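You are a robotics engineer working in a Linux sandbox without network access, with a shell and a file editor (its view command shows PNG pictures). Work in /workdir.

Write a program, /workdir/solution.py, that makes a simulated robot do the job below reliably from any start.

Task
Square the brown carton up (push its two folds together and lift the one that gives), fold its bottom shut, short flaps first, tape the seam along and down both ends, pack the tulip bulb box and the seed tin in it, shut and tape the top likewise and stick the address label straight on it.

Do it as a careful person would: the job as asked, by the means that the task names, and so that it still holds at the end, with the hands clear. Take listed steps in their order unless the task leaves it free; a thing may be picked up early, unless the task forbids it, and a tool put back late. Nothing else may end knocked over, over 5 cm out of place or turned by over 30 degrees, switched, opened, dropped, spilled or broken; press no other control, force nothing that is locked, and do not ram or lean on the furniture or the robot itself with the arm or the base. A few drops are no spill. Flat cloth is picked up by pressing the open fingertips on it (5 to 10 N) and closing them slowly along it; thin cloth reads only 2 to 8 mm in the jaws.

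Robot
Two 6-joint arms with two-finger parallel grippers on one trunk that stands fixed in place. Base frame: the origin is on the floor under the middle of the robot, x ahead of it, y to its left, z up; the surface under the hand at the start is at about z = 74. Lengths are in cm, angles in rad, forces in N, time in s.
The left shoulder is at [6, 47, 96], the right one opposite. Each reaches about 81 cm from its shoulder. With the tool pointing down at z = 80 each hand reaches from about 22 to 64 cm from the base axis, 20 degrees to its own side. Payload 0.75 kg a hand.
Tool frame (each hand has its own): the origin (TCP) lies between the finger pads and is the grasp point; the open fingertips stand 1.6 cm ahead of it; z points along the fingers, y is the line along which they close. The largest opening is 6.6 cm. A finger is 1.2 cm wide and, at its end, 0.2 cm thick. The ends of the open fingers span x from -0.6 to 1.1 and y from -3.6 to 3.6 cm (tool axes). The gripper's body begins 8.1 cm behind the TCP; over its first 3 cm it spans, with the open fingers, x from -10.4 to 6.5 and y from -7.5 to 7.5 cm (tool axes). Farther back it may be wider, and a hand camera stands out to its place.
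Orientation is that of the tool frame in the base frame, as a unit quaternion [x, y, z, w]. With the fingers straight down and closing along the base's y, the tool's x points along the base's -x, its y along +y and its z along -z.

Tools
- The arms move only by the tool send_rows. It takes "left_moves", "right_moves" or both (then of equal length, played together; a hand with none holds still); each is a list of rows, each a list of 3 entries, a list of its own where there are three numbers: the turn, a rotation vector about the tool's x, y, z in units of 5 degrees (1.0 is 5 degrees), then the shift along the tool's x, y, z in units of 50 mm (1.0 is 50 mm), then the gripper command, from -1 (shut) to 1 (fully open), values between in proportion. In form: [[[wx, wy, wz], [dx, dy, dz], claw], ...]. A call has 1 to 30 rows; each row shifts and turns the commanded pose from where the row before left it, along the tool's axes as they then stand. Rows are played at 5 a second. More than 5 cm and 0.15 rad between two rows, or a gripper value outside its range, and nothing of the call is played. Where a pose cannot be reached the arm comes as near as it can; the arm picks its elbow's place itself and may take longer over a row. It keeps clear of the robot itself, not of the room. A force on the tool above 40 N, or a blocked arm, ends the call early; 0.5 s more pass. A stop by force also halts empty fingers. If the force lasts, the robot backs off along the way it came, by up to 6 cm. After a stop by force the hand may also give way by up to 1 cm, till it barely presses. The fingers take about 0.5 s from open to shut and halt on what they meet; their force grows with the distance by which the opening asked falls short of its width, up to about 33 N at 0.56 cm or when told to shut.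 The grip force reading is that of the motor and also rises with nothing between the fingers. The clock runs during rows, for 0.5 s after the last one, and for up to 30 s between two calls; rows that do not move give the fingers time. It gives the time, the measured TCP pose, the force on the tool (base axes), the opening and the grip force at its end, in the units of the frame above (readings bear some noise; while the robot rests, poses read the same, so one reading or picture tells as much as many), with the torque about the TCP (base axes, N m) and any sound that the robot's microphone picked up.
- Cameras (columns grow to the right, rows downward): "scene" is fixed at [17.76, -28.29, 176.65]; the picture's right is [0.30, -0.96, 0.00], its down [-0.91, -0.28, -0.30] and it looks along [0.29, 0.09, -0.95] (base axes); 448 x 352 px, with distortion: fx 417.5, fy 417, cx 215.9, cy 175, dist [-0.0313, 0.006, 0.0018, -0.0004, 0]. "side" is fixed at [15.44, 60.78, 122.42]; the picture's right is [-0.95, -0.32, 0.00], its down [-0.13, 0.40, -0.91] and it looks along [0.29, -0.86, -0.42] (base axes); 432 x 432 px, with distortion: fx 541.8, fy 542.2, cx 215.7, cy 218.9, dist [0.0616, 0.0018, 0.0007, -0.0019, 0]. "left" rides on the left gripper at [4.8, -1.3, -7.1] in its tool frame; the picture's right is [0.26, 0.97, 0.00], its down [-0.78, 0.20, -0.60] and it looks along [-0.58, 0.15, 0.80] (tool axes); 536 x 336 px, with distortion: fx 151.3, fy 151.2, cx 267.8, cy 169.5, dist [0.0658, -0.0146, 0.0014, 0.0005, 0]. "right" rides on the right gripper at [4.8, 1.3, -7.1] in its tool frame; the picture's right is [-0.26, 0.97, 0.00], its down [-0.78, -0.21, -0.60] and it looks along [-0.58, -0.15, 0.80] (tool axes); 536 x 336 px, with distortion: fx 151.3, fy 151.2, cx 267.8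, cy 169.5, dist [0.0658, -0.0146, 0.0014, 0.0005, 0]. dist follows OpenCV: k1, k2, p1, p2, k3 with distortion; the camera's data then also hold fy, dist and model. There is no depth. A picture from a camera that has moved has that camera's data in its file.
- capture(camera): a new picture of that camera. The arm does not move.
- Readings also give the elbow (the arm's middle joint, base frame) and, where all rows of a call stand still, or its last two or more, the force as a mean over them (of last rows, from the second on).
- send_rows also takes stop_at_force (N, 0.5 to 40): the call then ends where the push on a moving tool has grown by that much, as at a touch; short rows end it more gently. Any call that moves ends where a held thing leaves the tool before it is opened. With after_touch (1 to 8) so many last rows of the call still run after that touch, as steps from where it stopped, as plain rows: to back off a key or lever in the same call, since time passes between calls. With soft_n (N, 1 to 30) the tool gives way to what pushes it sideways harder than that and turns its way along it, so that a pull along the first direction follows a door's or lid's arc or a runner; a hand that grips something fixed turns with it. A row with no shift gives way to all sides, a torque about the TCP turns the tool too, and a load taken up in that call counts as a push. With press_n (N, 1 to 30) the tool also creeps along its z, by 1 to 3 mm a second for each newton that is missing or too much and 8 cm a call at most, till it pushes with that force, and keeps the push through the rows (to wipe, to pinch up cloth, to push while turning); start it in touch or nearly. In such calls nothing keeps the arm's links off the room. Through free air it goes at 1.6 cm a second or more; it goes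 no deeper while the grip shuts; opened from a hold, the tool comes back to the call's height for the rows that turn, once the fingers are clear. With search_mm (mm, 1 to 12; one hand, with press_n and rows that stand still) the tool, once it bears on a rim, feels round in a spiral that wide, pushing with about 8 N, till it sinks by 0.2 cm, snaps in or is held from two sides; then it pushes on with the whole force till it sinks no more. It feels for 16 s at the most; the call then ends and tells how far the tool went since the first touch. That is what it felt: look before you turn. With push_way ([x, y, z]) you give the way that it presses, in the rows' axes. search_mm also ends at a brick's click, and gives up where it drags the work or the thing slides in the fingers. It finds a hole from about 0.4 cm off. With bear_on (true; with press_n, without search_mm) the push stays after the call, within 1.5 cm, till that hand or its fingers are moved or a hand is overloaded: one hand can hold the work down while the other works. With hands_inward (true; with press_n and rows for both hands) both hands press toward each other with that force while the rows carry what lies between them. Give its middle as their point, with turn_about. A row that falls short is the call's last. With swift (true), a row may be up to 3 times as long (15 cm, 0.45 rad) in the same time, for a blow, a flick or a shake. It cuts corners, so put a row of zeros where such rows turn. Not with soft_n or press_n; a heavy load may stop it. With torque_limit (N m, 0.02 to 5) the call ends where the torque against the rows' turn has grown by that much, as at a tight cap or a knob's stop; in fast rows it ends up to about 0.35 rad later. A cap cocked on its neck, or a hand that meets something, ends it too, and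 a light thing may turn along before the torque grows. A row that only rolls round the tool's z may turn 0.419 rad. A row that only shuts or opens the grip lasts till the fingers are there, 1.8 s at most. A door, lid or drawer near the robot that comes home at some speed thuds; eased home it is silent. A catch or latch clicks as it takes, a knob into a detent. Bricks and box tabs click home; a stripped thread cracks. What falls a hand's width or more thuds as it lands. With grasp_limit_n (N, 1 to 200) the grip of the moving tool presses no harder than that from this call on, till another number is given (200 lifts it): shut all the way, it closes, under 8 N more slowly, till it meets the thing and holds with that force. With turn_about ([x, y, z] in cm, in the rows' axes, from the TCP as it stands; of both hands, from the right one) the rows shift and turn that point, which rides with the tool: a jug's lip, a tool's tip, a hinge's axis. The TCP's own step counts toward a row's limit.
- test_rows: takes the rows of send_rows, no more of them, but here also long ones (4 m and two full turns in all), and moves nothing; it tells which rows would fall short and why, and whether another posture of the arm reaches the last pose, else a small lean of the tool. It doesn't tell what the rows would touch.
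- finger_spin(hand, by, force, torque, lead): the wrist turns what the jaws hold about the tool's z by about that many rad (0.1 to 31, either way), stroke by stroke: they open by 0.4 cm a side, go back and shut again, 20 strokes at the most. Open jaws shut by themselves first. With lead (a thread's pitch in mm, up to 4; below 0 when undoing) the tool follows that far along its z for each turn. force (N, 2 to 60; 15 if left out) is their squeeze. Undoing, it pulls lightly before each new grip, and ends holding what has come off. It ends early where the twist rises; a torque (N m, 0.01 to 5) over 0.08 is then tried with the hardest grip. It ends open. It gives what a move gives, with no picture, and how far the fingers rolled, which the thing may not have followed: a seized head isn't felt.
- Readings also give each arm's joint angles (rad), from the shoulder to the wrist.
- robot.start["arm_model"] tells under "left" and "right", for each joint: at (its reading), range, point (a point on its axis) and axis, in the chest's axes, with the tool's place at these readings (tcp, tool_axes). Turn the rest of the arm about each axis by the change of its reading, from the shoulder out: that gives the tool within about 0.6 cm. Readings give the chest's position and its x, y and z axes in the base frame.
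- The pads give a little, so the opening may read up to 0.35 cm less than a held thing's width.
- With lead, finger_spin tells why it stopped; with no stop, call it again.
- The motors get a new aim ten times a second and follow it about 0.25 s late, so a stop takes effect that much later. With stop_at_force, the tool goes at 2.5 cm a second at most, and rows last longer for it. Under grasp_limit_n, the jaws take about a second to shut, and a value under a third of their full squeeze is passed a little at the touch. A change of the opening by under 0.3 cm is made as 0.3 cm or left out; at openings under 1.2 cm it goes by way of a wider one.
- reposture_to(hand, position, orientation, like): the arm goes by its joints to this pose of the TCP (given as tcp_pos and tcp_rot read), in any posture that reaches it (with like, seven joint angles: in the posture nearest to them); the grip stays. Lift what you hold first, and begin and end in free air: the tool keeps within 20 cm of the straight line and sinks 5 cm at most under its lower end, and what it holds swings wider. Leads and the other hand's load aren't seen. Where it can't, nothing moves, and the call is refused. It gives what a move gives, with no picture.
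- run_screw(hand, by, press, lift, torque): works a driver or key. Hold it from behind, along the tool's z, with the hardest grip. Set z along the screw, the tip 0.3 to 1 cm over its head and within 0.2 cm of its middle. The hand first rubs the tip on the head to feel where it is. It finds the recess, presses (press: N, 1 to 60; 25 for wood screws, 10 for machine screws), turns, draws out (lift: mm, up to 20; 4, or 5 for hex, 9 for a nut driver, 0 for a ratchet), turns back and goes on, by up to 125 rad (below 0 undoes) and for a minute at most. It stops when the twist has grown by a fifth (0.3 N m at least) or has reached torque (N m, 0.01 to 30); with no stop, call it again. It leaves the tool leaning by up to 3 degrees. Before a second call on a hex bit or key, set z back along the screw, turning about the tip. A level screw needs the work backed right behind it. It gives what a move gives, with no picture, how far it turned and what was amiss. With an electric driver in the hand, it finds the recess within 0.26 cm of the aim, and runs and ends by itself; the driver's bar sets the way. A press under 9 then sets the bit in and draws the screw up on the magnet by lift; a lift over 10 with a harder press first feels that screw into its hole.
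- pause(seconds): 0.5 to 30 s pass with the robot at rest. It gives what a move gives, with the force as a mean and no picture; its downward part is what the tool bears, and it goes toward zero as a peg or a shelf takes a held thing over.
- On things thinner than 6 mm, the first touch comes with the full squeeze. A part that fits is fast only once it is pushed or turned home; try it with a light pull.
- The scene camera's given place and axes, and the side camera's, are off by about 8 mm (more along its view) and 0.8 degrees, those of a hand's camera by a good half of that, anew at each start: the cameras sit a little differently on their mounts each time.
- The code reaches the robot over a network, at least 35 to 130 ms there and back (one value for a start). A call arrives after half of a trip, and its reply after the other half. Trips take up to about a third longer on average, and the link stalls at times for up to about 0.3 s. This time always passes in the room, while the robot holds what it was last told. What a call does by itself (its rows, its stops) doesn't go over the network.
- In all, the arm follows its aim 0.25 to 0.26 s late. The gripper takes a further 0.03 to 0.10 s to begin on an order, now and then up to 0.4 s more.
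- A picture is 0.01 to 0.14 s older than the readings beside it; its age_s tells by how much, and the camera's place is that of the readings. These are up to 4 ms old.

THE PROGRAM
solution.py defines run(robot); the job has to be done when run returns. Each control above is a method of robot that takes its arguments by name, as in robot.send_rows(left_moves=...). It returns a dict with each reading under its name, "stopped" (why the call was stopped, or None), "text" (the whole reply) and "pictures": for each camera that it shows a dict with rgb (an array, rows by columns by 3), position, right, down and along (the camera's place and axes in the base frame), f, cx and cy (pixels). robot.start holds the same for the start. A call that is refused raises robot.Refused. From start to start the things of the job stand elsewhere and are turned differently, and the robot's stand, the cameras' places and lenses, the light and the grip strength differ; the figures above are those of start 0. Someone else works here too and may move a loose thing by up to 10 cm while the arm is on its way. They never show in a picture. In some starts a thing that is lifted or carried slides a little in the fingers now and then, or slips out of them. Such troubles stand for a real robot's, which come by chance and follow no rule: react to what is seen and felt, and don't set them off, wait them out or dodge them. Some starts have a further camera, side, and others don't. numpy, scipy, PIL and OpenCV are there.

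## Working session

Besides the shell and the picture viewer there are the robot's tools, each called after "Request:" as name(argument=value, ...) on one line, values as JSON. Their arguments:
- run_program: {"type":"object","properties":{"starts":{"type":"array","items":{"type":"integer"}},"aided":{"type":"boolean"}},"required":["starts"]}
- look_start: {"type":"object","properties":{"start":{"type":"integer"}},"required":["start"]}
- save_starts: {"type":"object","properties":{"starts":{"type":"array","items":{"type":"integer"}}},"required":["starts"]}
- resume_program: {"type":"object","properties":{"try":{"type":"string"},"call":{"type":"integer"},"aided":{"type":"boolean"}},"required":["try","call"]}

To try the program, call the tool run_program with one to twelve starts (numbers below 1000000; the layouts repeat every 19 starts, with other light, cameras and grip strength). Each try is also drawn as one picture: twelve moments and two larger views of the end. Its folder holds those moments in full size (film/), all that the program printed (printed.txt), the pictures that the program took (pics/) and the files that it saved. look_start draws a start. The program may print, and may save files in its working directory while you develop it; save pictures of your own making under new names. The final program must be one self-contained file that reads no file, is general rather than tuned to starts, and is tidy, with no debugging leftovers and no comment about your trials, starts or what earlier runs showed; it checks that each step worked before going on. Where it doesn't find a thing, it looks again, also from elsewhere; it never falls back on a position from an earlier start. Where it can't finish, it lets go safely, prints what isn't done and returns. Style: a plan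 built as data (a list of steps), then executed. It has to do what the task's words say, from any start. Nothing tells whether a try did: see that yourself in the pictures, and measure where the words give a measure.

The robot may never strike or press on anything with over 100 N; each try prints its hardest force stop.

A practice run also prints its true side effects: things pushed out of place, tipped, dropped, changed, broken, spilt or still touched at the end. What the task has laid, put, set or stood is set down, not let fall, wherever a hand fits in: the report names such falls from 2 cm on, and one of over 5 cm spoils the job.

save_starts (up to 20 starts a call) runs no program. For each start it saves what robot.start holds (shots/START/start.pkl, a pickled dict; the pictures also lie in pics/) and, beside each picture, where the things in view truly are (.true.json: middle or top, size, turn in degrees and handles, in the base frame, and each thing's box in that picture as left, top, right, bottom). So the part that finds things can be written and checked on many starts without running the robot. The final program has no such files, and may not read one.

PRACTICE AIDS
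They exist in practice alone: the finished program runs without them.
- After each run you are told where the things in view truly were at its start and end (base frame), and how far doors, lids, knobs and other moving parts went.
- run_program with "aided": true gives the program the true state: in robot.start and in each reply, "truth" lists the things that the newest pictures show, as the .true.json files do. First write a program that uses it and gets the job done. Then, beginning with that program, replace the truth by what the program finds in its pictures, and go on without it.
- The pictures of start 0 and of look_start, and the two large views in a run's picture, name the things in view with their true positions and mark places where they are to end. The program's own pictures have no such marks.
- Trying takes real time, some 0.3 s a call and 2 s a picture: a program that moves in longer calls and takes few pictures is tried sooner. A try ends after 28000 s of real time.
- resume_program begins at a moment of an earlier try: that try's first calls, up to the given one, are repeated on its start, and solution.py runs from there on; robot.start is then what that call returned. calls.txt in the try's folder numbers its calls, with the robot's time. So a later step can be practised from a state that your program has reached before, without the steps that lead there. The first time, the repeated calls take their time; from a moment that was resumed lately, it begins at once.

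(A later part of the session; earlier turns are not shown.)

Request:
run_program(starts=[247,232,234,238,239,243,245,241,230,236,244,248])

```text
start 247: the program ran to its end; ended at 1078 s after 656 calls; force stops 0; side effects: none; picture: runs/138_start247/film.png
truly, at the start (base frame, cm): brown carton middle [43.0, -22.6, 74.2], turned -95.0 degrees; tulip bulb box middle [40.0, 0.1, 77.5], turned 1.0 degrees; brown carton inside top [38.6, -22.2, 81.8], turned -95.0 degrees; seed tin middle [44.1, 11.4, 77.7], turned -57.0 degrees; address label middle [60.1, -1.1, 81.5], turned -90.0 degrees; brown carton left bottom flap middle [34.8, -18.9, 74.8], turned to 0.0 degrees (shut 90.0, open 0.0); brown carton front bottom flap middle [34.2, -21.8, 74.2], turned to 0.0 degrees (shut 90.0, open 0.0); brown carton back bottom flap middle [33.0, -36.8, 75.1], turned to 0.0 degrees (shut 90.0, open 0.0); brown carton left wall middle [43.3, -19.6, 74.8], turned to 2.0 degrees (shut 90.0, open 0.0); brown carton back wall middle [41.8, -37.5, 75.1], turned to 178.0 degrees (shut 90.0, open 0.0); brown carton left top flap middle [51.7, -20.2, 74.8], turned to 0.0 degrees (shut 90.0, open 0.0); brown carton front top flap middle [51.9, -23.3, 74.2], turned to 0.0 degrees (shut 90.0, open 0.0); brown carton back top flap middle [50.7, -38.2, 75.1], turned to 0.0 degrees (shut 90.0, open 0.0); label feeder middle [62.7, -1.1, 77.7], turned -90.0 degrees
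truly, at the end (base frame, cm): brown carton middle [51.4, -16.7, 79.2], turned -63.0 degrees; tulip bulb box middle [45.0, -20.0, 77.8], turned 25.0 degrees; brown carton inside top [44.6, -20.2, 74.8], turned -63.0 degrees; seed tin middle [43.3, -14.5, 78.5], turned 56.0 degrees; address label middle [46.5, -17.1, 84.5], turned -153.0 degrees
truly, parts that move: brown carton left bottom flap turns from 90 (shut) to 0 (open) degrees: 0 at the start, 0 to 97.3 on the way, 89.7 at the end; brown carton front bottom flap turns from 90 (shut) to 0 (open) degrees: 0 at the start, 0 to 90.3 on the way, 90 at the end; brown carton back bottom flap turns from 90 (shut) to 0 (open) degrees: 0 at the start, -6.9 to 90.5 on the way, 90 at the end; brown carton left wall turns from 90 (shut) to 0 (open) degrees: 2 at the start, 2 to 135 on the way, 88.6 at the end; brown carton back wall turns from 90 (shut) to 0 (open) degrees: 178 at the start, 45 to 178 on the way, 91.4 at the end; brown carton left top flap turns from 90 (shut) to 0 (open) degrees: 0 at the start, -2.4 to 96.7 on the way, 89.9 at the end; brown carton front top flap turns from 90 (shut) to 0 (open) degrees: 0 at the start, -0.1 to 90.6 on the way, 90.2 at the end; brown carton back top flap turns from 90 (shut) to 0 (open) degrees: 0 at the start, -1 to 90.3 on the way, 90.2 at the end
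The carton is packed, taped and labelled.

start 232: the program ran to its end; ended at 1073 s after 617 calls; force stops 0; side effects: none; picture: runs/138_start232/film.png
truly, at the start (base frame, cm): brown carton middle [36.9, -9.4, 74.2], turned -96.0 degrees; tulip bulb box middle [34.3, 11.4, 77.5], turned -30.0 degrees; brown carton inside top [32.4, -8.9, 81.8], turned -96.0 degrees; seed tin middle [30.4, 23.0, 77.7], turned 141.0 degrees; address label middle [55.1, 17.2, 81.5], turned -88.0 degrees; brown carton left bottom flap middle [28.8, -5.5, 74.8], turned to 0.0 degrees (shut 90.0, open 0.0); brown carton front bottom flap middle [28.0, -8.4, 74.2], turned to 0.0 degrees (shut 90.0, open 0.0); brown carton left wall middle [37.2, -6.4, 74.8], turned to 2.0 degrees (shut 90.0, open 0.0); brown carton back bottom flap middle [26.4, -23.3, 75.1], turned to 0.0 degrees (shut 90.0, open 0.0); brown carton back wall middle [35.3, -24.3, 75.1], turned to 178.0 degrees (shut 90.0, open 0.0); brown carton left top flap middle [45.6, -7.3, 74.8], turned to 0.0 degrees (shut 90.0, open 0.0); brown carton front top flap middle [45.7, -10.3, 74.2], turned to 0.0 degrees (shut 90.0, open 0.0); brown carton back top flap middle [44.1, -25.2, 75.1], turned to 0.0 degrees (shut 90.0, open 0.0); label feeder middle [57.7, 17.3, 77.7], turned -88.0 degrees
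truly, at the end (base frame, cm): brown carton middle [45.9, -6.6, 79.2], turned -63.0 degrees; tulip bulb box middle [39.9, -10.3, 77.8], turned 28.0 degrees; brown carton inside top [39.0, -10.1, 74.8], turned -63.0 degrees; seed tin middle [37.7, -5.0, 78.5], turned -109.0 degrees; address label middle [42.3, -8.2, 84.5], turned -152.0 degrees
truly, parts that move: brown carton left bottom flap turns from 90 (shut) to 0 (open) degrees: 0 at the start, 0 to 92.5 on the way, 89.7 at the end; brown carton front bottom flap turns from 90 (shut) to 0 (open) degrees: 0 at the start, 0 to 90.3 on the way, 90 at the end; brown carton left wall turns from 90 (shut) to 0 (open) degrees: 2 at the start, 2 to 135 on the way, 88.8 at the end; brown carton back bottom flap turns from 90 (shut) to 0 (open) degrees: 0 at the start, -5.8 to 90.5 on the way, 90 at the end; brown carton back wall turns from 90 (shut) to 0 (open) degrees: 178 at the start, 45 to 178 on the way, 91.2 at the end; brown carton left top flap turns from 90 (shut) to 0 (open) degrees: 0 at the start, -1.4 to 100.3 on the way, 89.9 at the end; brown carton front top flap turns from 90 (shut) to 0 (open) degrees: 0 at the start, -1.8 to 90.5 on the way, 90.2 at the end; brown carton back top flap turns from 90 (shut) to 0 (open) degrees: 0 at the start, -0.8 to 90.3 on the way, 90 at the end
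Trouble with 'stand the seed tin out of the way': the seed tin has been moved
The carton is packed, taped and labelled.

start 234: the program ran to its end; ended at 1142 s after 665 calls; force stops 0; side effects: none; picture: runs/138_start234/film.png
truly, at the start (base frame, cm): brown carton middle [36.5, -21.0, 74.2], turned -82.0 degrees; tulip bulb box middle [28.7, 4.3, 77.5], turned -4.0 degrees; brown carton inside top [32.1, -21.6, 81.8], turned -82.0 degrees; seed tin middle [24.1, 14.9, 77.7], turned 22.0 degrees; address label middle [47.0, 12.0, 81.5], turned -66.0 degrees; label feeder middle [49.3, 13.1, 77.7], turned -66.0 degrees; brown carton left bottom flap middle [27.7, -19.2, 74.8], turned to 0.0 degrees (shut 90.0, open 0.0); brown carton left wall middle [36.1, -18.0, 74.8], turned to 2.0 degrees (shut 90.0, open 0.0); brown carton front bottom flap middle [27.7, -22.2, 74.2], turned to 0.0 degrees (shut 90.0, open 0.0); brown carton back wall middle [38.6, -35.8, 75.1], turned to 178.0 degrees (shut 90.0, open 0.0); brown carton back bottom flap middle [29.8, -37.0, 75.1], turned to 0.0 degrees (shut 90.0, open 0.0); brown carton right bottom flap middle [30.6, -40.0, 74.4], turned to -0.0 degrees (shut 90.0, open 0.0); brown carton right wall middle [39.0, -38.8, 74.4], turned to 2.0 degrees (shut 90.0, open 0.0); brown carton left top flap middle [44.5, -16.8, 74.8], turned to 0.0 degrees (shut 90.0, open 0.0); brown carton front top flap middle [45.3, -19.7, 74.2], turned to 0.0 degrees (shut 90.0, open 0.0); brown carton back top flap middle [47.4, -34.6, 75.1], turned to 0.0 degrees (shut 90.0, open 0.0)
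truly, at the end (base frame, cm): brown carton middle [45.0, -6.4, 79.2], turned -61.0 degrees; tulip bulb box middle [38.8, -10.1, 77.8], turned 27.0 degrees; brown carton inside top [38.3, -10.1, 74.8], turned -61.0 degrees; seed tin middle [36.9, -4.6, 78.5], turned 95.0 degrees; address label middle [41.8, -8.7, 84.5], turned -150.0 degrees; red tape gun middle [37.6, -54.6, 76.9], turned -3.0 degrees
truly, parts that move: brown carton left bottom flap turns from 90 (shut) to 0 (open) degrees: 0 at the start, 0 to 97.8 on the way, 89.7 at the end; brown carton left wall turns from 90 (shut) to 0 (open) degrees: 2 at the start, 2 to 135 on the way, 88.3 at the end; brown carton front bottom flap turns from 90 (shut) to 0 (open) degrees: 0 at the start, 0 to 90.3 on the way, 90 at the end; brown carton back wall turns from 90 (shut) to 0 (open) degrees: 178 at the start, 45 to 178 on the way, 91.7 at the end; brown carton back bottom flap turns from 90 (shut) to 0 (open) degrees: 0 at the start, -11.2 to 90.4 on the way, 90 at the end; brown carton right bottom flap turns from 90 (shut) to 0 (open) degrees: -0 at the start, -0 to 131.7 on the way, 89.7 at the end; brown carton right wall turns from 90 (shut) to 0 (open) degrees: 2 at the start, 2 to 135 on the way, 88.3 at the end; brown carton left top flap turns from 90 (shut) to 0 (open) degrees: 0 at the start, -2.2 to 99.7 on the way, 89.9 at the end
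Trouble with 'put the tape gun back again': stopped in row 10 (right hand): the held thing left the tool; the commanded pose is now the measured one
The carton is packed, taped and labelled.

start 238: the program ran to its end; ended at 1187 s after 673 calls; force stops 0; side effects: none; picture: runs/138_start238/film.png
truly, at the start (base frame, cm): brown carton middle [30.9, -13.8, 74.2], turned -74.0 degrees; tulip bulb box middle [30.0, 10.5, 77.5], turned 23.0 degrees; brown carton inside top [26.6, -15.1, 81.8], turned -74.0 degrees; seed tin middle [35.3, 21.9, 77.7], turned -112.0 degrees; address label middle [49.9, 14.2, 81.5], turned -83.0 degrees; label feeder middle [52.5, 14.5, 77.7], turned -83.0 degrees; brown carton left top flap middle [38.3, -8.6, 74.8], turned to 0.0 degrees (shut 90.0, open 0.0); brown carton left wall middle [30.1, -10.9, 74.8], turned to 2.0 degrees (shut 90.0, open 0.0); brown carton left bottom flap middle [21.9, -13.3, 74.8], turned to 0.0 degrees (shut 90.0, open 0.0); brown carton front bottom flap middle [22.4, -16.3, 74.2], turned to 0.0 degrees (shut 90.0, open 0.0); brown carton back wall middle [35.0, -28.3, 75.1], turned to 178.0 degrees (shut 90.0, open 0.0); brown carton front top flap middle [39.5, -11.4, 74.2], turned to 0.0 degrees (shut 90.0, open 0.0); brown carton back bottom flap middle [26.5, -30.7, 75.1], turned to 0.0 degrees (shut 90.0, open 0.0); brown carton back top flap middle [43.6, -25.8, 75.1], turned to 0.0 degrees (shut 90.0, open 0.0)
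truly, at the end (base frame, cm): brown carton middle [45.4, -7.3, 79.2], turned -61.0 degrees; tulip bulb box middle [39.0, -10.8, 77.8], turned 27.0 degrees; brown carton inside top [38.7, -11.0, 74.8], turned -61.0 degrees; seed tin middle [37.4, -5.3, 78.5], turned 0.0 degrees; address label middle [41.5, -9.1, 84.5], turned -151.0 degrees; red tape gun middle [39.3, -50.1, 76.9], turned 12.0 degrees
truly, parts that move: brown carton left top flap turns from 90 (shut) to 0 (open) degrees: 0 at the start, -1.5 to 95.2 on the way, 89.9 at the end; brown carton left wall turns from 90 (shut) to 0 (open) degrees: 2 at the start, 2 to 135 on the way, 88.8 at the end; brown carton left bottom flap turns from 90 (shut) to 0 (open) degrees: 0 at the start, 0 to 97.4 on the way, 89.7 at the end; brown carton front bottom flap turns from 90 (shut) to 0 (open) degrees: 0 at the start, 0 to 90.3 on the way, 90 at the end; brown carton back wall turns from 90 (shut) to 0 (open) degrees: 178 at the start, 45 to 178 on the way, 91.2 at the end; brown carton front top flap turns from 90 (shut) to 0 (open) degrees: 0 at the start, -0.8 to 90.4 on the way, 90.3 at the end; brown carton back bottom flap turns from 90 (shut) to 0 (open) degrees: 0 at the start, -6.7 to 90.4 on the way, 90 at the end; brown carton back top flap turns from 90 (shut) to 0 (open) degrees: 0 at the start, -1.6 to 90.3 on the way, 90.1 at the end
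Trouble with 'put the tape gun back again': stopped in row 6 (right hand): the held thing left the tool; the commanded pose is now the measured one
The carton is packed, taped and labelled.

start 239: the program ran to its end; ended at 1242 s after 728 calls; force stops 0; side effects: none; picture: runs/138_start239/film.png
truly, at the start (base frame, cm): brown carton middle [35.0, -27.0, 74.2], turned -90.0 degrees; tulip bulb box middle [38.7, -7.2, 77.5], turned -97.0 degrees; brown carton inside top [30.5, -27.0, 81.8], turned -90.0 degrees; seed tin middle [28.4, -9.9, 77.7], turned 46.0 degrees; address label middle [49.0, -3.5, 81.5], turned -90.0 degrees; label feeder middle [51.6, -3.5, 77.7], turned -90.0 degrees; brown carton back wall middle [35.0, -42.0, 75.1], turned to 178.0 degrees (shut 90.0, open 0.0); brown carton back top flap middle [43.9, -42.0, 75.1], turned to 0.0 degrees (shut 90.0, open 0.0); brown carton right wall middle [35.0, -45.0, 74.4], turned to 2.0 degrees (shut 90.0, open 0.0); brown carton right top flap middle [43.5, -45.0, 74.4], turned to -0.0 degrees (shut 90.0, open 0.0); brown carton back bottom flap middle [26.1, -42.0, 75.1], turned to 0.0 degrees (shut 90.0, open 0.0); brown carton right bottom flap middle [26.5, -45.0, 74.4], turned to -0.0 degrees (shut 90.0, open 0.0); brown carton front top flap middle [43.9, -27.0, 74.2], turned to 0.0 degrees (shut 90.0, open 0.0); brown carton left wall middle [35.0, -24.0, 74.8], turned to 2.0 degrees (shut 90.0, open 0.0); brown carton left top flap middle [43.5, -24.0, 74.8], turned to 0.0 degrees (shut 90.0, open 0.0); brown carton front bottom flap middle [26.1, -27.0, 74.2], turned to 0.0 degrees (shut 90.0, open 0.0)
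truly, at the end (base frame, cm): brown carton middle [42.5, -19.1, 79.2], turned -76.0 degrees; tulip bulb box middle [34.8, -21.0, 78.0], turned 9.0 degrees; brown carton inside top [35.0, -20.9, 74.8], turned -76.0 degrees; seed tin middle [35.0, -15.0, 78.5], turned 146.0 degrees; address label middle [38.4, -19.9, 84.5], turned -166.0 degrees; red tape gun middle [38.5, -65.3, 76.9], turned 10.0 degrees; brown carton right top flap middle [36.6, -27.8, 83.9], turned to 89.9 degrees (shut 90.0, open 0.0)
truly, parts that move: brown carton back wall turns from 90 (shut) to 0 (open) degrees: 178 at the start, 45 to 178 on the way, 91.7 at the end; brown carton back top flap turns from 90 (shut) to 0 (open) degrees: 0 at the start, 0 to 90.3 on the way, 90.2 at the end; brown carton right wall turns from 90 (shut) to 0 (open) degrees: 2 at the start, 2 to 135 on the way, 88.3 at the end; brown carton right top flap turns from 90 (shut) to 0 (open) degrees: -0 at the start, -0 to 131.5 on the way, 89.9 at the end; brown carton back bottom flap turns from 90 (shut) to 0 (open) degrees: 0 at the start, -11 to 90.5 on the way, 90 at the end; brown carton right bottom flap turns from 90 (shut) to 0 (open) degrees: -0 at the start, -0 to 130.5 on the way, 89.7 at the end; brown carton front top flap turns from 90 (shut) to 0 (open) degrees: 0 at the start, -0.9 to 90.5 on the way, 90.2 at the end; brown carton left wall turns from 90 (shut) to 0 (open) degrees: 2 at the start, 2 to 135 on the way, 88.3 at the end
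Trouble with 'put the tape gun back': stopped in row 11 (right hand): the held thing left the tool; the commanded pose is now the measured one
Trouble with 'put the tape gun back': stopped in row 4 (right hand): the held thing left the tool; the commanded pose is now the measured one
The carton is packed, taped and labelled.

start 243: the program ran to its end; ended at 1108 s after 653 calls; force stops 0; side effects: none; picture: runs/138_start243/film.png
truly, at the start (base frame, cm): brown carton middle [41.8, -11.2, 74.2], turned -109.0 degrees; tulip bulb box middle [43.5, 11.7, 77.5], turned 92.0 degrees; brown carton inside top [37.6, -9.8, 81.8], turned -109.0 degrees; seed tin middle [30.1, 19.5, 77.7], turned -98.0 degrees; address label middle [59.4, 8.2, 81.5], turned -101.0 degrees; brown carton left bottom flap middle [34.8, -5.6, 74.8], turned to 0.0 degrees (shut 90.0, open 0.0); brown carton front bottom flap middle [33.4, -8.4, 74.2], turned to 0.0 degrees (shut 90.0, open 0.0); brown carton left wall middle [42.8, -8.4, 74.8], turned to 2.0 degrees (shut 90.0, open 0.0); brown carton back bottom flap middle [28.6, -22.5, 75.1], turned to 0.0 degrees (shut 90.0, open 0.0); brown carton back wall middle [37.0, -25.4, 75.1], turned to 178.0 degrees (shut 90.0, open 0.0); brown carton right bottom flap middle [27.9, -25.5, 74.4], turned to -0.0 degrees (shut 90.0, open 0.0); brown carton left top flap middle [50.8, -11.1, 74.8], turned to 0.0 degrees (shut 90.0, open 0.0); brown carton front top flap middle [50.2, -14.1, 74.2], turned to 0.0 degrees (shut 90.0, open 0.0); brown carton back top flap middle [45.4, -28.3, 75.1], turned to 0.0 degrees (shut 90.0, open 0.0); label feeder middle [61.9, 7.7, 77.7], turned -101.0 degrees
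truly, at the end (base frame, cm): brown carton middle [46.2, -7.1, 79.2], turned -67.0 degrees; tulip bulb box middle [39.7, -10.0, 77.9], turned -160.0 degrees; brown carton inside top [39.1, -10.1, 74.8], turned -67.0 degrees; seed tin middle [38.4, -4.7, 78.5], turned 17.0 degrees; address label middle [42.3, -8.7, 84.5], turned -157.0 degrees; red tape gun middle [44.4, -50.3, 76.9], turned 0.0 degrees
truly, parts that move: brown carton left bottom flap turns from 90 (shut) to 0 (open) degrees: 0 at the start, 0 to 93.8 on the way, 89.7 at the end; brown carton front bottom flap turns from 90 (shut) to 0 (open) degrees: 0 at the start, 0 to 90.3 on the way, 90 at the end; brown carton left wall turns from 90 (shut) to 0 (open) degrees: 2 at the start, 2 to 135 on the way, 88.3 at the end; brown carton back bottom flap turns from 90 (shut) to 0 (open) degrees: 0 at the start, -6.6 to 90.6 on the way, 90 at the end; brown carton back wall turns from 90 (shut) to 0 (open) degrees: 178 at the start, 45 to 178 on the way, 91.7 at the end; brown carton right bottom flap turns from 90 (shut) to 0 (open) degrees: -0 at the start, -0 to 138.2 on the way, 89.7 at the end; brown carton left top flap turns from 90 (shut) to 0 (open) degrees: 0 at the start, -1.4 to 98.1 on the way, 89.9 at the end; brown carton front top flap turns from 90 (shut) to 0 (open) degrees: 0 at the start, 0 to 90.5 on the way, 90.3 at the end
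Trouble with 'push the folds together and lift one': the fold did not give
The carton is packed, taped and labelled.

start 245: the program ran to its end; ended at 1073 s after 653 calls; force stops 0; side effects: none; picture: runs/138_start245/film.png
truly, at the start (base frame, cm): brown carton middle [30.2, -12.2, 74.2], turned -66.0 degrees; tulip bulb box middle [31.0, 6.0, 77.5], turned 15.0 degrees; brown carton inside top [26.1, -14.0, 81.8], turned -66.0 degrees; seed tin middle [22.3, 15.3, 77.7], turned -105.0 degrees; address label middle [36.1, 19.0, 81.5], turned -54.0 degrees; label feeder middle [38.2, 20.5, 77.7], turned -54.0 degrees; brown carton left wall middle [28.9, -9.5, 74.8], turned to 2.0 degrees (shut 90.0, open 0.0); brown carton left top flap middle [36.7, -6.0, 74.8], turned to 0.0 degrees (shut 90.0, open 0.0); brown carton front top flap middle [38.3, -8.6, 74.2], turned to 0.0 degrees (shut 90.0, open 0.0); brown carton left bottom flap middle [21.2, -12.9, 74.8], turned to 0.0 degrees (shut 90.0, open 0.0); brown carton back wall middle [36.2, -25.9, 75.1], turned to 178.0 degrees (shut 90.0, open 0.0); brown carton front bottom flap middle [22.0, -15.8, 74.2], turned to 0.0 degrees (shut 90.0, open 0.0); brown carton back top flap middle [44.4, -22.3, 75.1], turned to 0.0 degrees (shut 90.0, open 0.0); brown carton back bottom flap middle [28.1, -29.5, 75.1], turned to 0.0 degrees (shut 90.0, open 0.0); brown carton right wall middle [37.5, -28.7, 74.4], turned to 2.0 degrees (shut 90.0, open 0.0); brown carton right top flap middle [45.2, -25.2, 74.4], turned to -0.0 degrees (shut 90.0, open 0.0)
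truly, at the end (base frame, cm): brown carton middle [44.4, -7.3, 79.2], turned -66.0 degrees; tulip bulb box middle [37.6, -10.5, 77.8], turned 21.0 degrees; brown carton inside top [37.4, -10.4, 74.8], turned -66.0 degrees; seed tin middle [36.3, -4.7, 78.5], turned 18.0 degrees; address label middle [40.5, -8.8, 84.5], turned -157.0 degrees; red tape gun middle [38.4, -53.1, 76.9], turned 13.0 degrees; label feeder middle [38.2, 20.5, 77.7], turned -54.0 degrees
truly, parts that move: brown carton left wall turns from 90 (shut) to 0 (open) degrees: 2 at the start, 2 to 135 on the way, 88.5 at the end; brown carton left top flap turns from 90 (shut) to 0 (open) degrees: 0 at the start, -1.4 to 94.9 on the way, 89.9 at the end; brown carton front top flap turns from 90 (shut) to 0 (open) degrees: 0 at the start, 0 to 90.3 on the way, 90.3 at the end; brown carton left bottom flap turns from 90 (shut) to 0 (open) degrees: 0 at the start, 0 to 95.7 on the way, 89.7 at the end; brown carton back wall turns from 90 (shut) to 0 (open) degrees: 178 at the start, 45 to 178 on the way, 91.5 at the end; brown carton front bottom flap turns from 90 (shut) to 0 (open) degrees: 0 at the start, 0 to 90.3 on the way, 90 at the end; brown carton back top flap turns from 90 (shut) to 0 (open) degrees: 0 at the start, -1.6 to 90.3 on the way, 90.2 at the end; brown carton back bottom flap turns from 90 (shut) to 0 (open) degrees: 0 at the start, -8.4 to 90.5 on the way, 90 at the end
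Trouble with 'stand the seed tin out of the way': stopped in row 5 (left hand): the held thing left the tool; the commanded pose is now the measured one
The carton is packed, taped and labelled.

start 241: the program ran to its end; ended at 901 s after 538 calls; force stops 0; side effects: none; picture: runs/138_start241/film.png
truly, at the start (base frame, cm): brown carton middle [30.0, -22.0, 74.2], turned -90.0 degrees; tulip bulb box middle [24.3, -0.1, 77.5], turned -107.0 degrees; brown carton inside top [25.5, -22.0, 81.8], turned -90.0 degrees; seed tin middle [35.9, 10.0, 77.7], turned -171.0 degrees; address label middle [44.0, 1.5, 81.5], turned -90.0 degrees; label feeder middle [46.6, 1.5, 77.7], turned -90.0 degrees; brown carton back top flap middle [38.9, -37.0, 75.1], turned to 0.0 degrees (shut 90.0, open 0.0); brown carton left top flap middle [38.5, -19.0, 74.8], turned to 0.0 degrees (shut 90.0, open 0.0); brown carton left wall middle [30.0, -19.0, 74.8], turned to 2.0 degrees (shut 90.0, open 0.0); brown carton back wall middle [30.0, -37.0, 75.1], turned to 178.0 degrees (shut 90.0, open 0.0); brown carton right top flap middle [38.5, -40.0, 74.4], turned to -0.0 degrees (shut 90.0, open 0.0); brown carton right wall middle [30.0, -40.0, 74.4], turned to 2.0 degrees (shut 90.0, open 0.0); brown carton front top flap middle [38.9, -22.0, 74.2], turned to 0.0 degrees (shut 90.0, open 0.0); brown carton left bottom flap middle [21.5, -19.0, 74.8], turned to 0.0 degrees (shut 90.0, open 0.0); brown carton back bottom flap middle [21.1, -37.0, 75.1], turned to 0.0 degrees (shut 90.0, open 0.0); brown carton right bottom flap middle [21.5, -40.0, 74.4], turned to -0.0 degrees (shut 90.0, open 0.0)
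truly, at the end (base frame, cm): brown carton middle [36.9, -13.5, 79.2], turned -83.0 degrees; tulip bulb box middle [45.9, 18.1, 77.5], turned -106.0 degrees; brown carton inside top [29.3, -14.4, 74.8], turned -83.0 degrees; seed tin middle [38.4, 25.6, 77.7], turned -171.0 degrees; address label middle [44.0, 1.5, 81.5], turned -90.0 degrees; red tape gun middle [33.3, -59.7, 76.9], turned 10.0 degrees; brown carton right top flap middle [30.5, -24.7, 87.7], turned to 7.3 degrees (shut 90.0, open 0.0)
truly, parts that move: brown carton back top flap turns from 90 (shut) to 0 (open) degrees: 0 at the start, -1.7 to 1.9 on the way, 0.3 at the end; brown carton left top flap turns from 90 (shut) to 0 (open) degrees: 0 at the start, -0.5 to 11.1 on the way, 1.3 at the end; brown carton left wall turns from 90 (shut) to 0 (open) degrees: 2 at the start, 2 to 135 on the way, 88.6 at the end; brown carton back wall turns from 90 (shut) to 0 (open) degrees: 178 at the start, 45 to 178 on the way, 91.4 at the end; brown carton right top flap turns from 90 (shut) to 0 (open) degrees: -0 at the start, -0 to 14.5 on the way, 7.3 at the end; brown carton right wall turns from 90 (shut) to 0 (open) degrees: 2 at the start, 2 to 135 on the way, 88.6 at the end; brown carton front top flap turns from 90 (shut) to 0 (open) degrees: 0 at the start, -0.6 to 3.1 on the way, 0.5 at the end; brown carton left bottom flap turns from 90 (shut) to 0 (open) degrees: 0 at the start, 0 to 107.8 on the way, 89.9 at the end
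Trouble with 'stand the seed tin out of the way': the seed tin has been moved
Trouble with 'slide the flat carton to where there is room': the flat carton did not come along
Trouble with 'fold the bottom's far long flap': the far flap did not fold
Trouble with 'turn the carton over': the left hand fell short
Trouble with 'turn the carton over': the carton slid out of the hands
Not done: turn the carton over; pack the tulip bulb box; pack the seed tin; slide the carton to where both arms reach it; fold the top's short flaps; fold the top's far long flap; fold the top's near long flap; take the tape gun again; tape the top; put the tape gun back again; make room at the label feeder; peel the label off the feeder; stick the label on

start 230: the program ran to its end; ended at 1125 s after 675 calls; force stops 0; side effects: none; picture: runs/138_start230/film.png
truly, at the start (base frame, cm): brown carton middle [38.5, -20.2, 74.2], turned -79.0 degrees; tulip bulb box middle [35.2, -0.4, 77.5], turned 172.0 degrees; brown carton inside top [34.1, -21.0, 81.8], turned -79.0 degrees; seed tin middle [40.1, 13.6, 77.7], turned 23.0 degrees; address label middle [47.0, 0.7, 81.5], turned -97.0 degrees; label feeder middle [49.6, 0.4, 77.7], turned -97.0 degrees; brown carton back bottom flap middle [32.5, -36.6, 75.1], turned to 0.0 degrees (shut 90.0, open 0.0); brown carton back wall middle [41.2, -34.9, 75.1], turned to 178.0 degrees (shut 90.0, open 0.0); brown carton left wall middle [38.0, -17.2, 74.8], turned to 2.0 degrees (shut 90.0, open 0.0); brown carton right bottom flap middle [33.4, -39.5, 74.4], turned to -0.0 degrees (shut 90.0, open 0.0); brown carton front bottom flap middle [29.8, -21.8, 74.2], turned to 0.0 degrees (shut 90.0, open 0.0);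 brown carton left bottom flap middle [29.6, -18.8, 74.8], turned to 0.0 degrees (shut 90.0, open 0.0); brown carton right wall middle [41.8, -37.9, 74.4], turned to 2.0 degrees (shut 90.0, open 0.0); brown carton left top flap middle [46.3, -15.7, 74.8], turned to 0.0 degrees (shut 90.0, open 0.0); brown carton back top flap middle [50.0, -33.3, 75.1], turned to 0.0 degrees (shut 90.0, open 0.0); brown carton front top flap middle [47.2, -18.6, 74.2], turned to 0.0 degrees (shut 90.0, open 0.0)
truly, at the end (base frame, cm): brown carton middle [41.8, -12.7, 79.2], turned -76.0 degrees; tulip bulb box middle [34.3, -14.7, 78.0], turned -170.0 degrees; brown carton inside top [34.4, -14.6, 74.8], turned -76.0 degrees; seed tin middle [34.4, -8.7, 78.5], turned 132.0 degrees; address label middle [37.7, -14.1, 84.5], turned -165.0 degrees; red tape gun middle [39.9, -53.0, 76.9], turned -1.0 degrees
truly, parts that move: brown carton back bottom flap turns from 90 (shut) to 0 (open) degrees: 0 at the start, -11.1 to 90.3 on the way, 90 at the end; brown carton back wall turns from 90 (shut) to 0 (open) degrees: 178 at the start, 45 to 178 on the way, 92.1 at the end; brown carton left wall turns from 90 (shut) to 0 (open) degrees: 2 at the start, 2 to 135 on the way, 87.9 at the end; brown carton right bottom flap turns from 90 (shut) to 0 (open) degrees: -0 at the start, -0 to 129.9 on the way, 89.7 at the end; brown carton front bottom flap turns from 90 (shut) to 0 (open) degrees: 0 at the start, -7.8 to 90.3 on the way, 90 at the end; brown carton left bottom flap turns from 90 (shut) to 0 (open) degrees: 0 at the start, 0 to 96.1 on the way, 89.7 at the end; brown carton right wall turns from 90 (shut) to 0 (open) degrees: 2 at the start, 2 to 135 on the way,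 87.9 at the end; brown carton left top flap turns from 90 (shut) to 0 (open) degrees: 0 at the start, -3.1 to 94.7 on the way, 89.9 at the end
Trouble with 'slide the flat carton to where there is room': the flat carton did not come along
The carton is packed, taped and labelled.

start 236: the program ran to its end; ended at 1044 s after 622 calls; force stops 0; side effects: none; picture: runs/138_start236/film.png
truly, at the start (base frame, cm): brown carton middle [38.8, -20.0, 74.2], turned -81.0 degrees; tulip bulb box middle [27.4, 3.6, 77.5], turned -33.0 degrees; brown carton inside top [34.4, -20.7, 81.8], turned -81.0 degrees; seed tin middle [31.5, 17.3, 77.7], turned -39.0 degrees; address label middle [48.3, 6.1, 81.5], turned -85.0 degrees; brown carton back top flap middle [49.9, -33.5, 75.1], turned to 0.0 degrees (shut 90.0, open 0.0); brown carton back wall middle [41.1, -34.8, 75.1], turned to 178.0 degrees (shut 90.0, open 0.0); brown carton right top flap middle [49.9, -36.5, 74.4], turned to -0.0 degrees (shut 90.0, open 0.0); brown carton back bottom flap middle [32.3, -36.2, 75.1], turned to 0.0 degrees (shut 90.0, open 0.0); brown carton right bottom flap middle [33.1, -39.1, 74.4], turned to -0.0 degrees (shut 90.0, open 0.0); red tape gun middle [37.6, -54.9, 76.9], turned -2.0 degrees; label feeder middle [50.9, 6.3, 77.7], turned -85.0 degrees; brown carton front top flap middle [47.6, -18.7, 74.2], turned to 0.0 degrees (shut 90.0, open 0.0); brown carton left top flap middle [46.8, -15.8, 74.8], turned to 0.0 degrees (shut 90.0, open 0.0); leaflet middle [73.2, -26.9, 87.3], turned -89.0 degrees; brown carton left wall middle [38.4, -17.0, 74.8], turned to 2.0 degrees (shut 90.0, open 0.0)
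truly, at the end (base frame, cm): tulip bulb box middle [36.8, -11.9, 77.8], turned 24.0 degrees; brown carton inside top [36.3, -11.9, 74.8], turned -63.0 degrees; seed tin middle [35.2, -6.4, 78.5], turned 71.0 degrees; address label middle [39.6, -10.3, 84.5], turned -152.0 degrees; red tape gun middle [38.3, -54.9, 76.9], turned -1.0 degrees
truly, parts that move: brown carton back top flap turns from 90 (shut) to 0 (open) degrees: 0 at the start, -1.1 to 90.3 on the way, 90.2 at the end; brown carton back wall turns from 90 (shut) to 0 (open) degrees: 178 at the start, 45 to 178 on the way, 91.4 at the end; brown carton right top flap turns from 90 (shut) to 0 (open) degrees: -0 at the start, -0 to 132.3 on the way, 89.9 at the end; brown carton back bottom flap turns from 90 (shut) to 0 (open) degrees: 0 at the start, -7.9 to 90.4 on the way, 90 at the end; brown carton right bottom flap turns from 90 (shut) to 0 (open) degrees: -0 at the start, -0 to 133.3 on the way, 89.7 at the end; brown carton front top flap turns from 90 (shut) to 0 (open) degrees: 0 at the start, 0 to 90.6 on the way, 90.2 at the end; brown carton left top flap turns from 90 (shut) to 0 (open) degrees: 0 at the start, -1.5 to 95.7 on the way, 89.9 at the end; brown carton left wall turns from 90 (shut) to 0 (open) degrees: 2 at the start, 2 to 135 on the way, 88.6 at the end
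The carton is packed, taped and labelled.

start 244: the program ran to its end; ended at 1053 s after 647 calls; force stops 0; side effects: none; picture: runs/138_start244/film.png
truly, at the start (base frame, cm): tulip bulb box middle [45.8, 0.5, 77.5], turned 90.0 degrees; brown carton inside top [40.5, -17.0, 81.8], turned -90.0 degrees; seed tin middle [51.2, 18.5, 77.7], turned 121.0 degrees; address label middle [59.0, 6.5, 81.5], turned -90.0 degrees; brown carton back wall middle [45.0, -32.0, 75.1], turned to 178.0 degrees (shut 90.0, open 0.0); brown carton back bottom flap middle [36.1, -32.0, 75.1], turned to 0.0 degrees (shut 90.0, open 0.0); brown carton right wall middle [45.0, -35.0, 74.4], turned to 2.0 degrees (shut 90.0, open 0.0); brown carton right bottom flap middle [36.5, -35.0, 74.4], turned to -0.0 degrees (shut 90.0, open 0.0); brown carton back top flap middle [53.9, -32.0, 75.1], turned to 0.0 degrees (shut 90.0, open 0.0); brown carton right top flap middle [53.5, -35.0, 74.4], turned to -0.0 degrees (shut 90.0, open 0.0); brown carton front bottom flap middle [36.1, -17.0, 74.2], turned to 0.0 degrees (shut 90.0, open 0.0); brown carton left wall middle [45.0, -14.0, 74.8], turned to 2.0 degrees (shut 90.0, open 0.0); brown carton left bottom flap middle [36.5, -14.0, 74.8], turned to 0.0 degrees (shut 90.0, open 0.0); brown carton front top flap middle [53.9, -17.0, 74.2], turned to 0.0 degrees (shut 90.0, open 0.0); brown carton left top flap middle [53.5, -14.0, 74.8], turned to 0.0 degrees (shut 90.0, open 0.0); red tape gun middle [48.9, -55.1, 76.9], turned 10.0 degrees
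truly, at the end (base frame, cm): brown carton middle [48.4, -12.4, 79.2], turned -88.0 degrees; tulip bulb box middle [41.6, -12.9, 77.8], turned -179.0 degrees; brown carton inside top [40.7, -12.7, 74.8], turned -88.0 degrees; seed tin middle [42.2, -7.1, 78.5], turned -154.0 degrees; address label middle [43.8, -12.5, 84.5], turned -178.0 degrees
truly, parts that move: brown carton back wall turns from 90 (shut) to 0 (open) degrees: 178 at the start, 45 to 178 on the way, 92.1 at the end; brown carton back bottom flap turns from 90 (shut) to 0 (open) degrees: 0 at the start, -6.2 to 90.5 on the way, 90 at the end; brown carton right wall turns from 90 (shut) to 0 (open) degrees: 2 at the start, 2 to 135 on the way, 87.9 at the end; brown carton right bottom flap turns from 90 (shut) to 0 (open) degrees: -0 at the start, -0 to 133.2 on the way, 89.7 at the end; brown carton back top flap turns from 90 (shut) to 0 (open) degrees: 0 at the start, -0.8 to 90.3 on the way, 90.2 at the end; brown carton right top flap turns from 90 (shut) to 0 (open) degrees: -0 at the start, -0 to 130.7 on the way, 89.9 at the end; brown carton front bottom flap turns from 90 (shut) to 0 (open) degrees: 0 at the start, 0 to 90.3 on the way, 90 at the end; brown carton left wall turns from 90 (shut) to 0 (open) degrees: 2 at the start, 2 to 135 on the way, 87.9 at the end
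The carton is packed, taped and labelled.

start 248: the program ran to its end; ended at 1063 s after 643 calls; force stops 0; side effects: none; picture: runs/138_start248/film.png
truly, at the start (base frame, cm): tulip bulb box middle [40.5, -3.3, 77.5], turned -2.0 degrees; brown carton inside top [40.5, -22.0, 81.8], turned -90.0 degrees; seed tin middle [47.4, 8.4, 77.7], turned -31.0 degrees; address label middle [59.0, 1.5, 81.5], turned -90.0 degrees; brown carton left bottom flap middle [36.5, -19.0, 74.8], turned to 0.0 degrees (shut 90.0, open 0.0); brown carton front bottom flap middle [36.1, -22.0, 74.2], turned to 0.0 degrees (shut 90.0, open 0.0); brown carton left wall middle [45.0, -19.0, 74.8], turned to 2.0 degrees (shut 90.0, open 0.0); brown carton back bottom flap middle [36.1, -37.0, 75.1], turned to 0.0 degrees (shut 90.0, open 0.0); brown carton back wall middle [45.0, -37.0, 75.1], turned to 178.0 degrees (shut 90.0, open 0.0); brown carton right bottom flap middle [36.5, -40.0, 74.4], turned to -0.0 degrees (shut 90.0, open 0.0); brown carton left top flap middle [53.5, -19.0, 74.8], turned to 0.0 degrees (shut 90.0, open 0.0); brown carton right wall middle [45.0, -40.0, 74.4], turned to 2.0 degrees (shut 90.0, open 0.0); brown carton front top flap middle [53.9, -22.0, 74.2], turned to 0.0 degrees (shut 90.0, open 0.0); brown carton back top flap middle [53.9, -37.0, 75.1], turned to 0.0 degrees (shut 90.0, open 0.0); brown carton right top flap middle [53.5, -40.0, 74.4], turned to -0.0 degrees (shut 90.0, open 0.0)
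truly, at the end (base frame, cm): brown carton middle [50.7, -14.2, 79.2], turned -63.0 degrees; tulip bulb box middle [44.1, -17.7, 77.8], turned 26.0 degrees; brown carton inside top [43.8, -17.7, 74.8], turned -63.0 degrees; seed tin middle [42.5, -12.2, 78.5], turned 67.0 degrees; address label middle [46.7, -15.9, 84.5], turned -153.0 degrees
truly, parts that move: brown carton left bottom flap turns from 90 (shut) to 0 (open) degrees: 0 at the start, 0 to 96 on the way, 89.7 at the end; brown carton front bottom flap turns from 90 (shut) to 0 (open) degrees: 0 at the start, 0 to 90.3 on the way, 90 at the end; brown carton left wall turns from 90 (shut) to 0 (open) degrees: 2 at the start, 2 to 135 on the way, 88.7 at the end; brown carton back bottom flap turns from 90 (shut) to 0 (open) degrees: 0 at the start, -6.5 to 90.6 on the way, 90 at the end; brown carton back wall turns from 90 (shut) to 0 (open) degrees: 178 at the start, 45 to 178 on the way, 91.3 at the end; brown carton right bottom flap turns from 90 (shut) to 0 (open) degrees: -0 at the start, -0 to 135.4 on the way, 89.7 at the end; brown carton left top flap turns from 90 (shut) to 0 (open) degrees: 0 at the start, -2.2 to 96.8 on the way, 89.9 at the end; brown carton right wall turns from 90 (shut) to 0 (open) degrees: 2 at the start, 2 to 135 on the way, 88.7 at the end
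Trouble with 'stand the tulip bulb box out of the way': the tulip bulb box has been moved
The carton is packed, taped and labelled.
```

View /workdir/runs/138_start241/film.png

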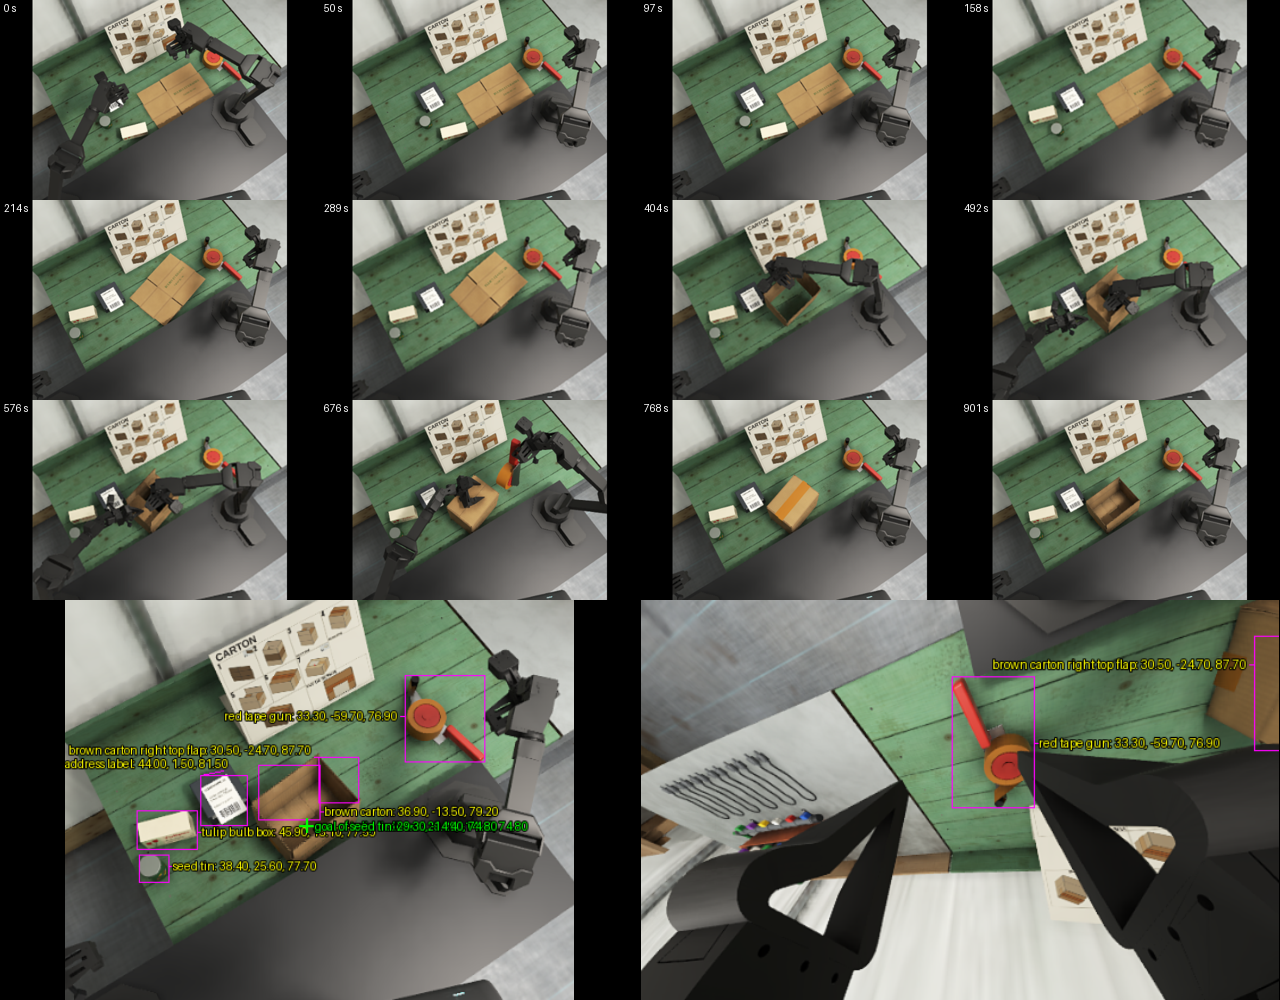

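```bash
cd /workdir; sed -n 1,85p src/70_pack.py; tail -32 runs/138_start241/calls.txt | cut -c1-220
```

```text
# ---------------------------------------------------------------- turning over

def at_ends(axis, angle, off=0, steeper=0, lead=-10):
    """Both hands at the end walls, on the axis that the carton has been turned about by angle; the left one is ahead by lead."""
    return {hand: tip(axis.at(side * (LONG + CARD / 2 + off)),
                      turn(axis.way(1), roll) @ aim(axis.yaw + 90 + 90 * side, pitch * cos(roll), 180))
            for hand, side, pitch, roll in (("left", -1, 15 + steeper, angle + lead), ("right", 1, 20 + steeper / 2, angle))}


def turn_over(job):
    """Squeeze the end walls between the open fingertips, level with the centre of mass, and roll both hands."""
    rig, goal = job.rig, job.places["packing"]
    start, end = job.box.moved(z=-HIGH - 1.3), goal.moved(z=-HIGH + 1.3)
    high = [Place((*place.p[:2], 98), place.yaw) for place in (start, end)]
    turning = [(high[0].toward(high[1], angle / 180), angle, 0, 0) for angle in range(0, 181, 20)]
    stages = [(start.moved(z=14), 0, 4, 0), (start, 0, 2, 0), (start, 0, 0, 0), *turning,
              *[(end.moved(z=z), 180, off, steeper)
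                for z, off, steeper in ((6, 0, 0), (1.5, 0, 0), (0, 0, 0), (0, 2, 10), (18, 5, 10))]]

    def hands(way):
        return {hand: [at_ends(axis, way * angle, *more, 15 * way)[hand] for axis, angle, *more in stages] for hand in HANDS}

    def merit(paths):
        job.trace("az", [rig.arms[hand].posture(paths[hand])[0] for hand in HANDS], job.clearance(hand_points(paths["left"]), job.box), job.clearance(hand_points(paths["right"]), job.box))
        return min(*[rig.arms[hand].posture(paths[hand])[0] for hand in HANDS],
                   0.07 * job.clearance(hand_points(paths["left"]), job.box))

    def go(first, last, squeeze=17, lift=0.5, **options):
        axis = stages[first][0]
        rig.move(**{hand: paths[hand][first:last] for hand in HANDS}, **options,
                 push={"left": axis.way(squeeze, 0, lift), "right": axis.way(-squeeze, 0, lift)})
        expect(norm(tip_of(rig.left.pose) - tip_of(rig.right.pose)) > 2 * LONG - 2, "the carton slid out of the hands")

    paths = max(map(hands, (1, -1)), key=merit)
    rig.left.grip = rig.right.grip = 1
    rig.fly(**paths)
    go(1, 2, 0, 0)
    rig.settle(*HANDS)
    go(2, 3, 0, 0, step=0.6)
    rig.press(rows=4, left=start.way(17), right=start.way(-17))
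    go(3, 4, step=2)
    job.trace("box")
    go(4, 7)
    go(7, 10)
    go(10, -4, step=2)
    job.trace("box")
    go(-4, -3, step=0.6)
    go(-3, -2, lift=0, step=0.4, hold=1)
    rig.press(rows=3, left=0 * Z, right=0 * Z)
    go(-2, None, 0, 0, step=2)
    rig.park()
    job.box = goal


def tow_carton(job, goal):
    """Take the carton along by its near flap; till its bottom is taped, a squeeze would fold it up."""
    rig, start = job.rig, job.box
    up = 4.5 if start.p[2] == ON_FLAPS else 2.8  # hanging free, it springs square
    stages = (0, 10), (0, 2), (0, up), (0.5, up), (1, up), (1, 1.9), (1, 10)
    path = best_way(rig.right, ([start.toward(goal, share).tool(0, -WIDE, z, 90, pitch, roll) for share, z in stages]
                                for pitch, roll in product((88, 75), (-90, 90))))
    rig.right.grip = 0.4
    rig.fly(right=path)
    rig.settle("right")
    rig.move(right=path[1], step=1.5)
    rig.jaws(rows=6, limit=200, right=-1)
    rig.move(right=path[2:-1], step=1, swing=0.05, hold=1)
    job.trace("box")
    rig.jaws(right=0)
    rig.move(right=path[-1])
    rig.park()
    job.box = goal


def squeezing(*stages):
    """The ways of both hands through places of the carton, each with a height and a gap to the end walls."""
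    return {hand: [at_ends(place.moved(z=1.3 - HIGH + up), 180, off, 18 * (place.p[2] < ON_FLAPS))[hand]
                   for place, up, off in stages]
            for hand in HANDS}


def shifting_ways(start, goal):
    return squeezing((start, 12, 3), (start, 0, 0), (goal, 0, 0), (goal, 12, 3))
507 844.3 s send_rows
508 846.2 s send_rows
509 848.1 s send_rows
510 849.5 s send_rows
511 850.6 s send_rows
512 852.6 s send_rows
513 853.6 s send_rows
514 856.8 s reposture_to
515 861.5 s send_rows
516 862.5 s send_rows
517 862.6 s capture
518 864.4 s send_rows
519 867.6 s reposture_to
520 872.5 s reposture_to
521 873.5 s send_rows
522 875.1 s send_rows
523 876.2 s send_rows
524 877.2 s send_rows
525 878.3 s send_rows
526 879.7 s send_rows
527 881.1 s send_rows
528 883.2 s send_rows
529 884.4 s send_rows
530 885.9 s send_rows
531 887.3 s send_rows
532 888.2 s send_rows
533 891.4 s reposture_to
534 896.9 s reposture_to
535 897.9 s send_rows
536 899.2 s send_rows
537 900.2 s send_rows
538 901.3 s send_rows
```

```bash
cd /workdir; sed -n 478,512p runs/138_start241/calls.txt | cut -c1-220; ls runs/138_start241 runs/138_start241/pics | tail -20; cat t75.py; sed -n 85,125p src/70_pack.py
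```

```text
478 788.8 s send_rows
479 790.0 s send_rows
480 792.0 s send_rows
481 795.1 s send_rows
482 798.2 s send_rows
483 802.4 s send_rows
484 804.7 s send_rows
485 805.5 s send_rows
486 806.4 s send_rows
487 807.2 s send_rows
488 808.0 s send_rows
489 808.9 s send_rows
490 809.7 s send_rows
491 810.6 s send_rows
492 811.4 s send_rows
493 812.9 s send_rows
494 814.4 s reposture_to
495 816.2 s send_rows
496 820.1 s reposture_to
497 826.6 s send_rows
498 827.6 s send_rows
499 827.7 s capture
500 829.3 s send_rows
501 832.8 s reposture_to
502 838.1 s send_rows
503 839.1 s send_rows
504 840.8 s send_rows
505 842.0 s send_rows
506 843.3 s send_rows
507 844.3 s send_rows
508 846.2 s send_rows
509 848.1 s send_rows
510 849.5 s send_rows
511 850.6 s send_rows
512 852.6 s send_rows
261_scene.json
261_scene.png
281_scene.json
281_scene.png
296_scene.json
296_scene.png
364_scene.json
364_scene.png
436_scene.json
436_scene.png
447_scene.json
447_scene.png
448_left.json
448_left.png
503_scene.json
503_scene.png
541_scene.json
541_scene.png
559_scene.json
559_scene.png
# t75.py RUN x,y,z half [index...] : crops around a point in the last (or indexed) pictures
from t33 import *
import sys
run=sys.argv[1]; p=vec(*eval(sys.argv[2])); half=float(sys.argv[3]); ims=[]
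fs=sorted(glob.glob(f'runs/{run}/pics/*.png'),key=lambda f:int(f.split('/')[-1].split('_')[0]))
for i in map(int,sys.argv[4:]):
    P=load(fs[i][:-4]); c=P.pixel(p); r=norm(P.pixel(p+half*X)-c); print(fs[i])
    ims.append(Image.open(fs[i]).crop([int(v) for v in (c[0]-r,c[1]-r,c[0]+r,c[1]+r)]).resize((400,400),Image.BICUBIC))
sheet_of(ims,len(ims))
    return squeezing((start, 12, 3), (start, 0, 0), (goal, 0, 0), (goal, 12, 3))


def shift_carton(job, goal):
    """Squeeze the end walls and take the carton to a place, just clear of the table."""
    rig, start = job.rig, job.box
    weight = 1 + sum(item.weight for item, place in job.items.items() if place.p[2] > TABLE)
    rig.left.grip = rig.right.grip = 1
    rig.fly(**shifting_ways(start, goal))
    rig.move(**squeezing((start, 0, 2)))
    rig.settle(*HANDS, within=0.25)
    rig.move(step=0.8, **squeezing((start, 0, 0)))
    rig.press(rows=3, left=start.way(13), right=start.way(-13))
    for share, up in ((0, 1), (0.5, 1), (1, 1), (1, -0.1)):
        place = start.toward(goal, share)
        rig.move(step=1.2 if up > 0 else 0.4, hold=1, **squeezing((place, up, 0)),
                 push={"left": place.way(13, 0, up * weight / 2), "right": place.way(-13, 0, up * weight / 2)})
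    job.trace("box")
    rig.press(left=0 * Z, right=0 * Z)
    rig.move(**squeezing((goal, 0, 3), (goal, 12, 4)))
    rig.park()
    job.box = goal


# ---------------------------------------------------------------- carrying the tulip box and the tin

def best_way(arm, ways, onward=False, clear=lambda way: 9):
    """The first path that is clear and well off the joint limits, or else the best; onward: from where the arm is."""
    rated = []
    for way in ways:
        leeway = arm.leeway(arm.goal, [arm.target, *way]) if onward else arm.posture(way)[0]
        rated.append((min(leeway, 0.12 * (clear(way) - 1)), way))
        if rated[-1][0] > 0.12:
            break
    return max(rated, key=lambda r: r[0])[1]


def over_item(item, place, up=0, tilt=0, lean=0):
    """The TCP pose at the top of an item that tilts toward the shoulder; the fingers also lean along the item."""
    R = turn(np.cross(heading(azimuth(place.p - SHOULDER["left"])), Z), tilt)
    return Pose(place.at(z=up) + (item.height - 0.02 * lean) * R[:, 2], R @ aim(place.yaw, 90 - lean))
```

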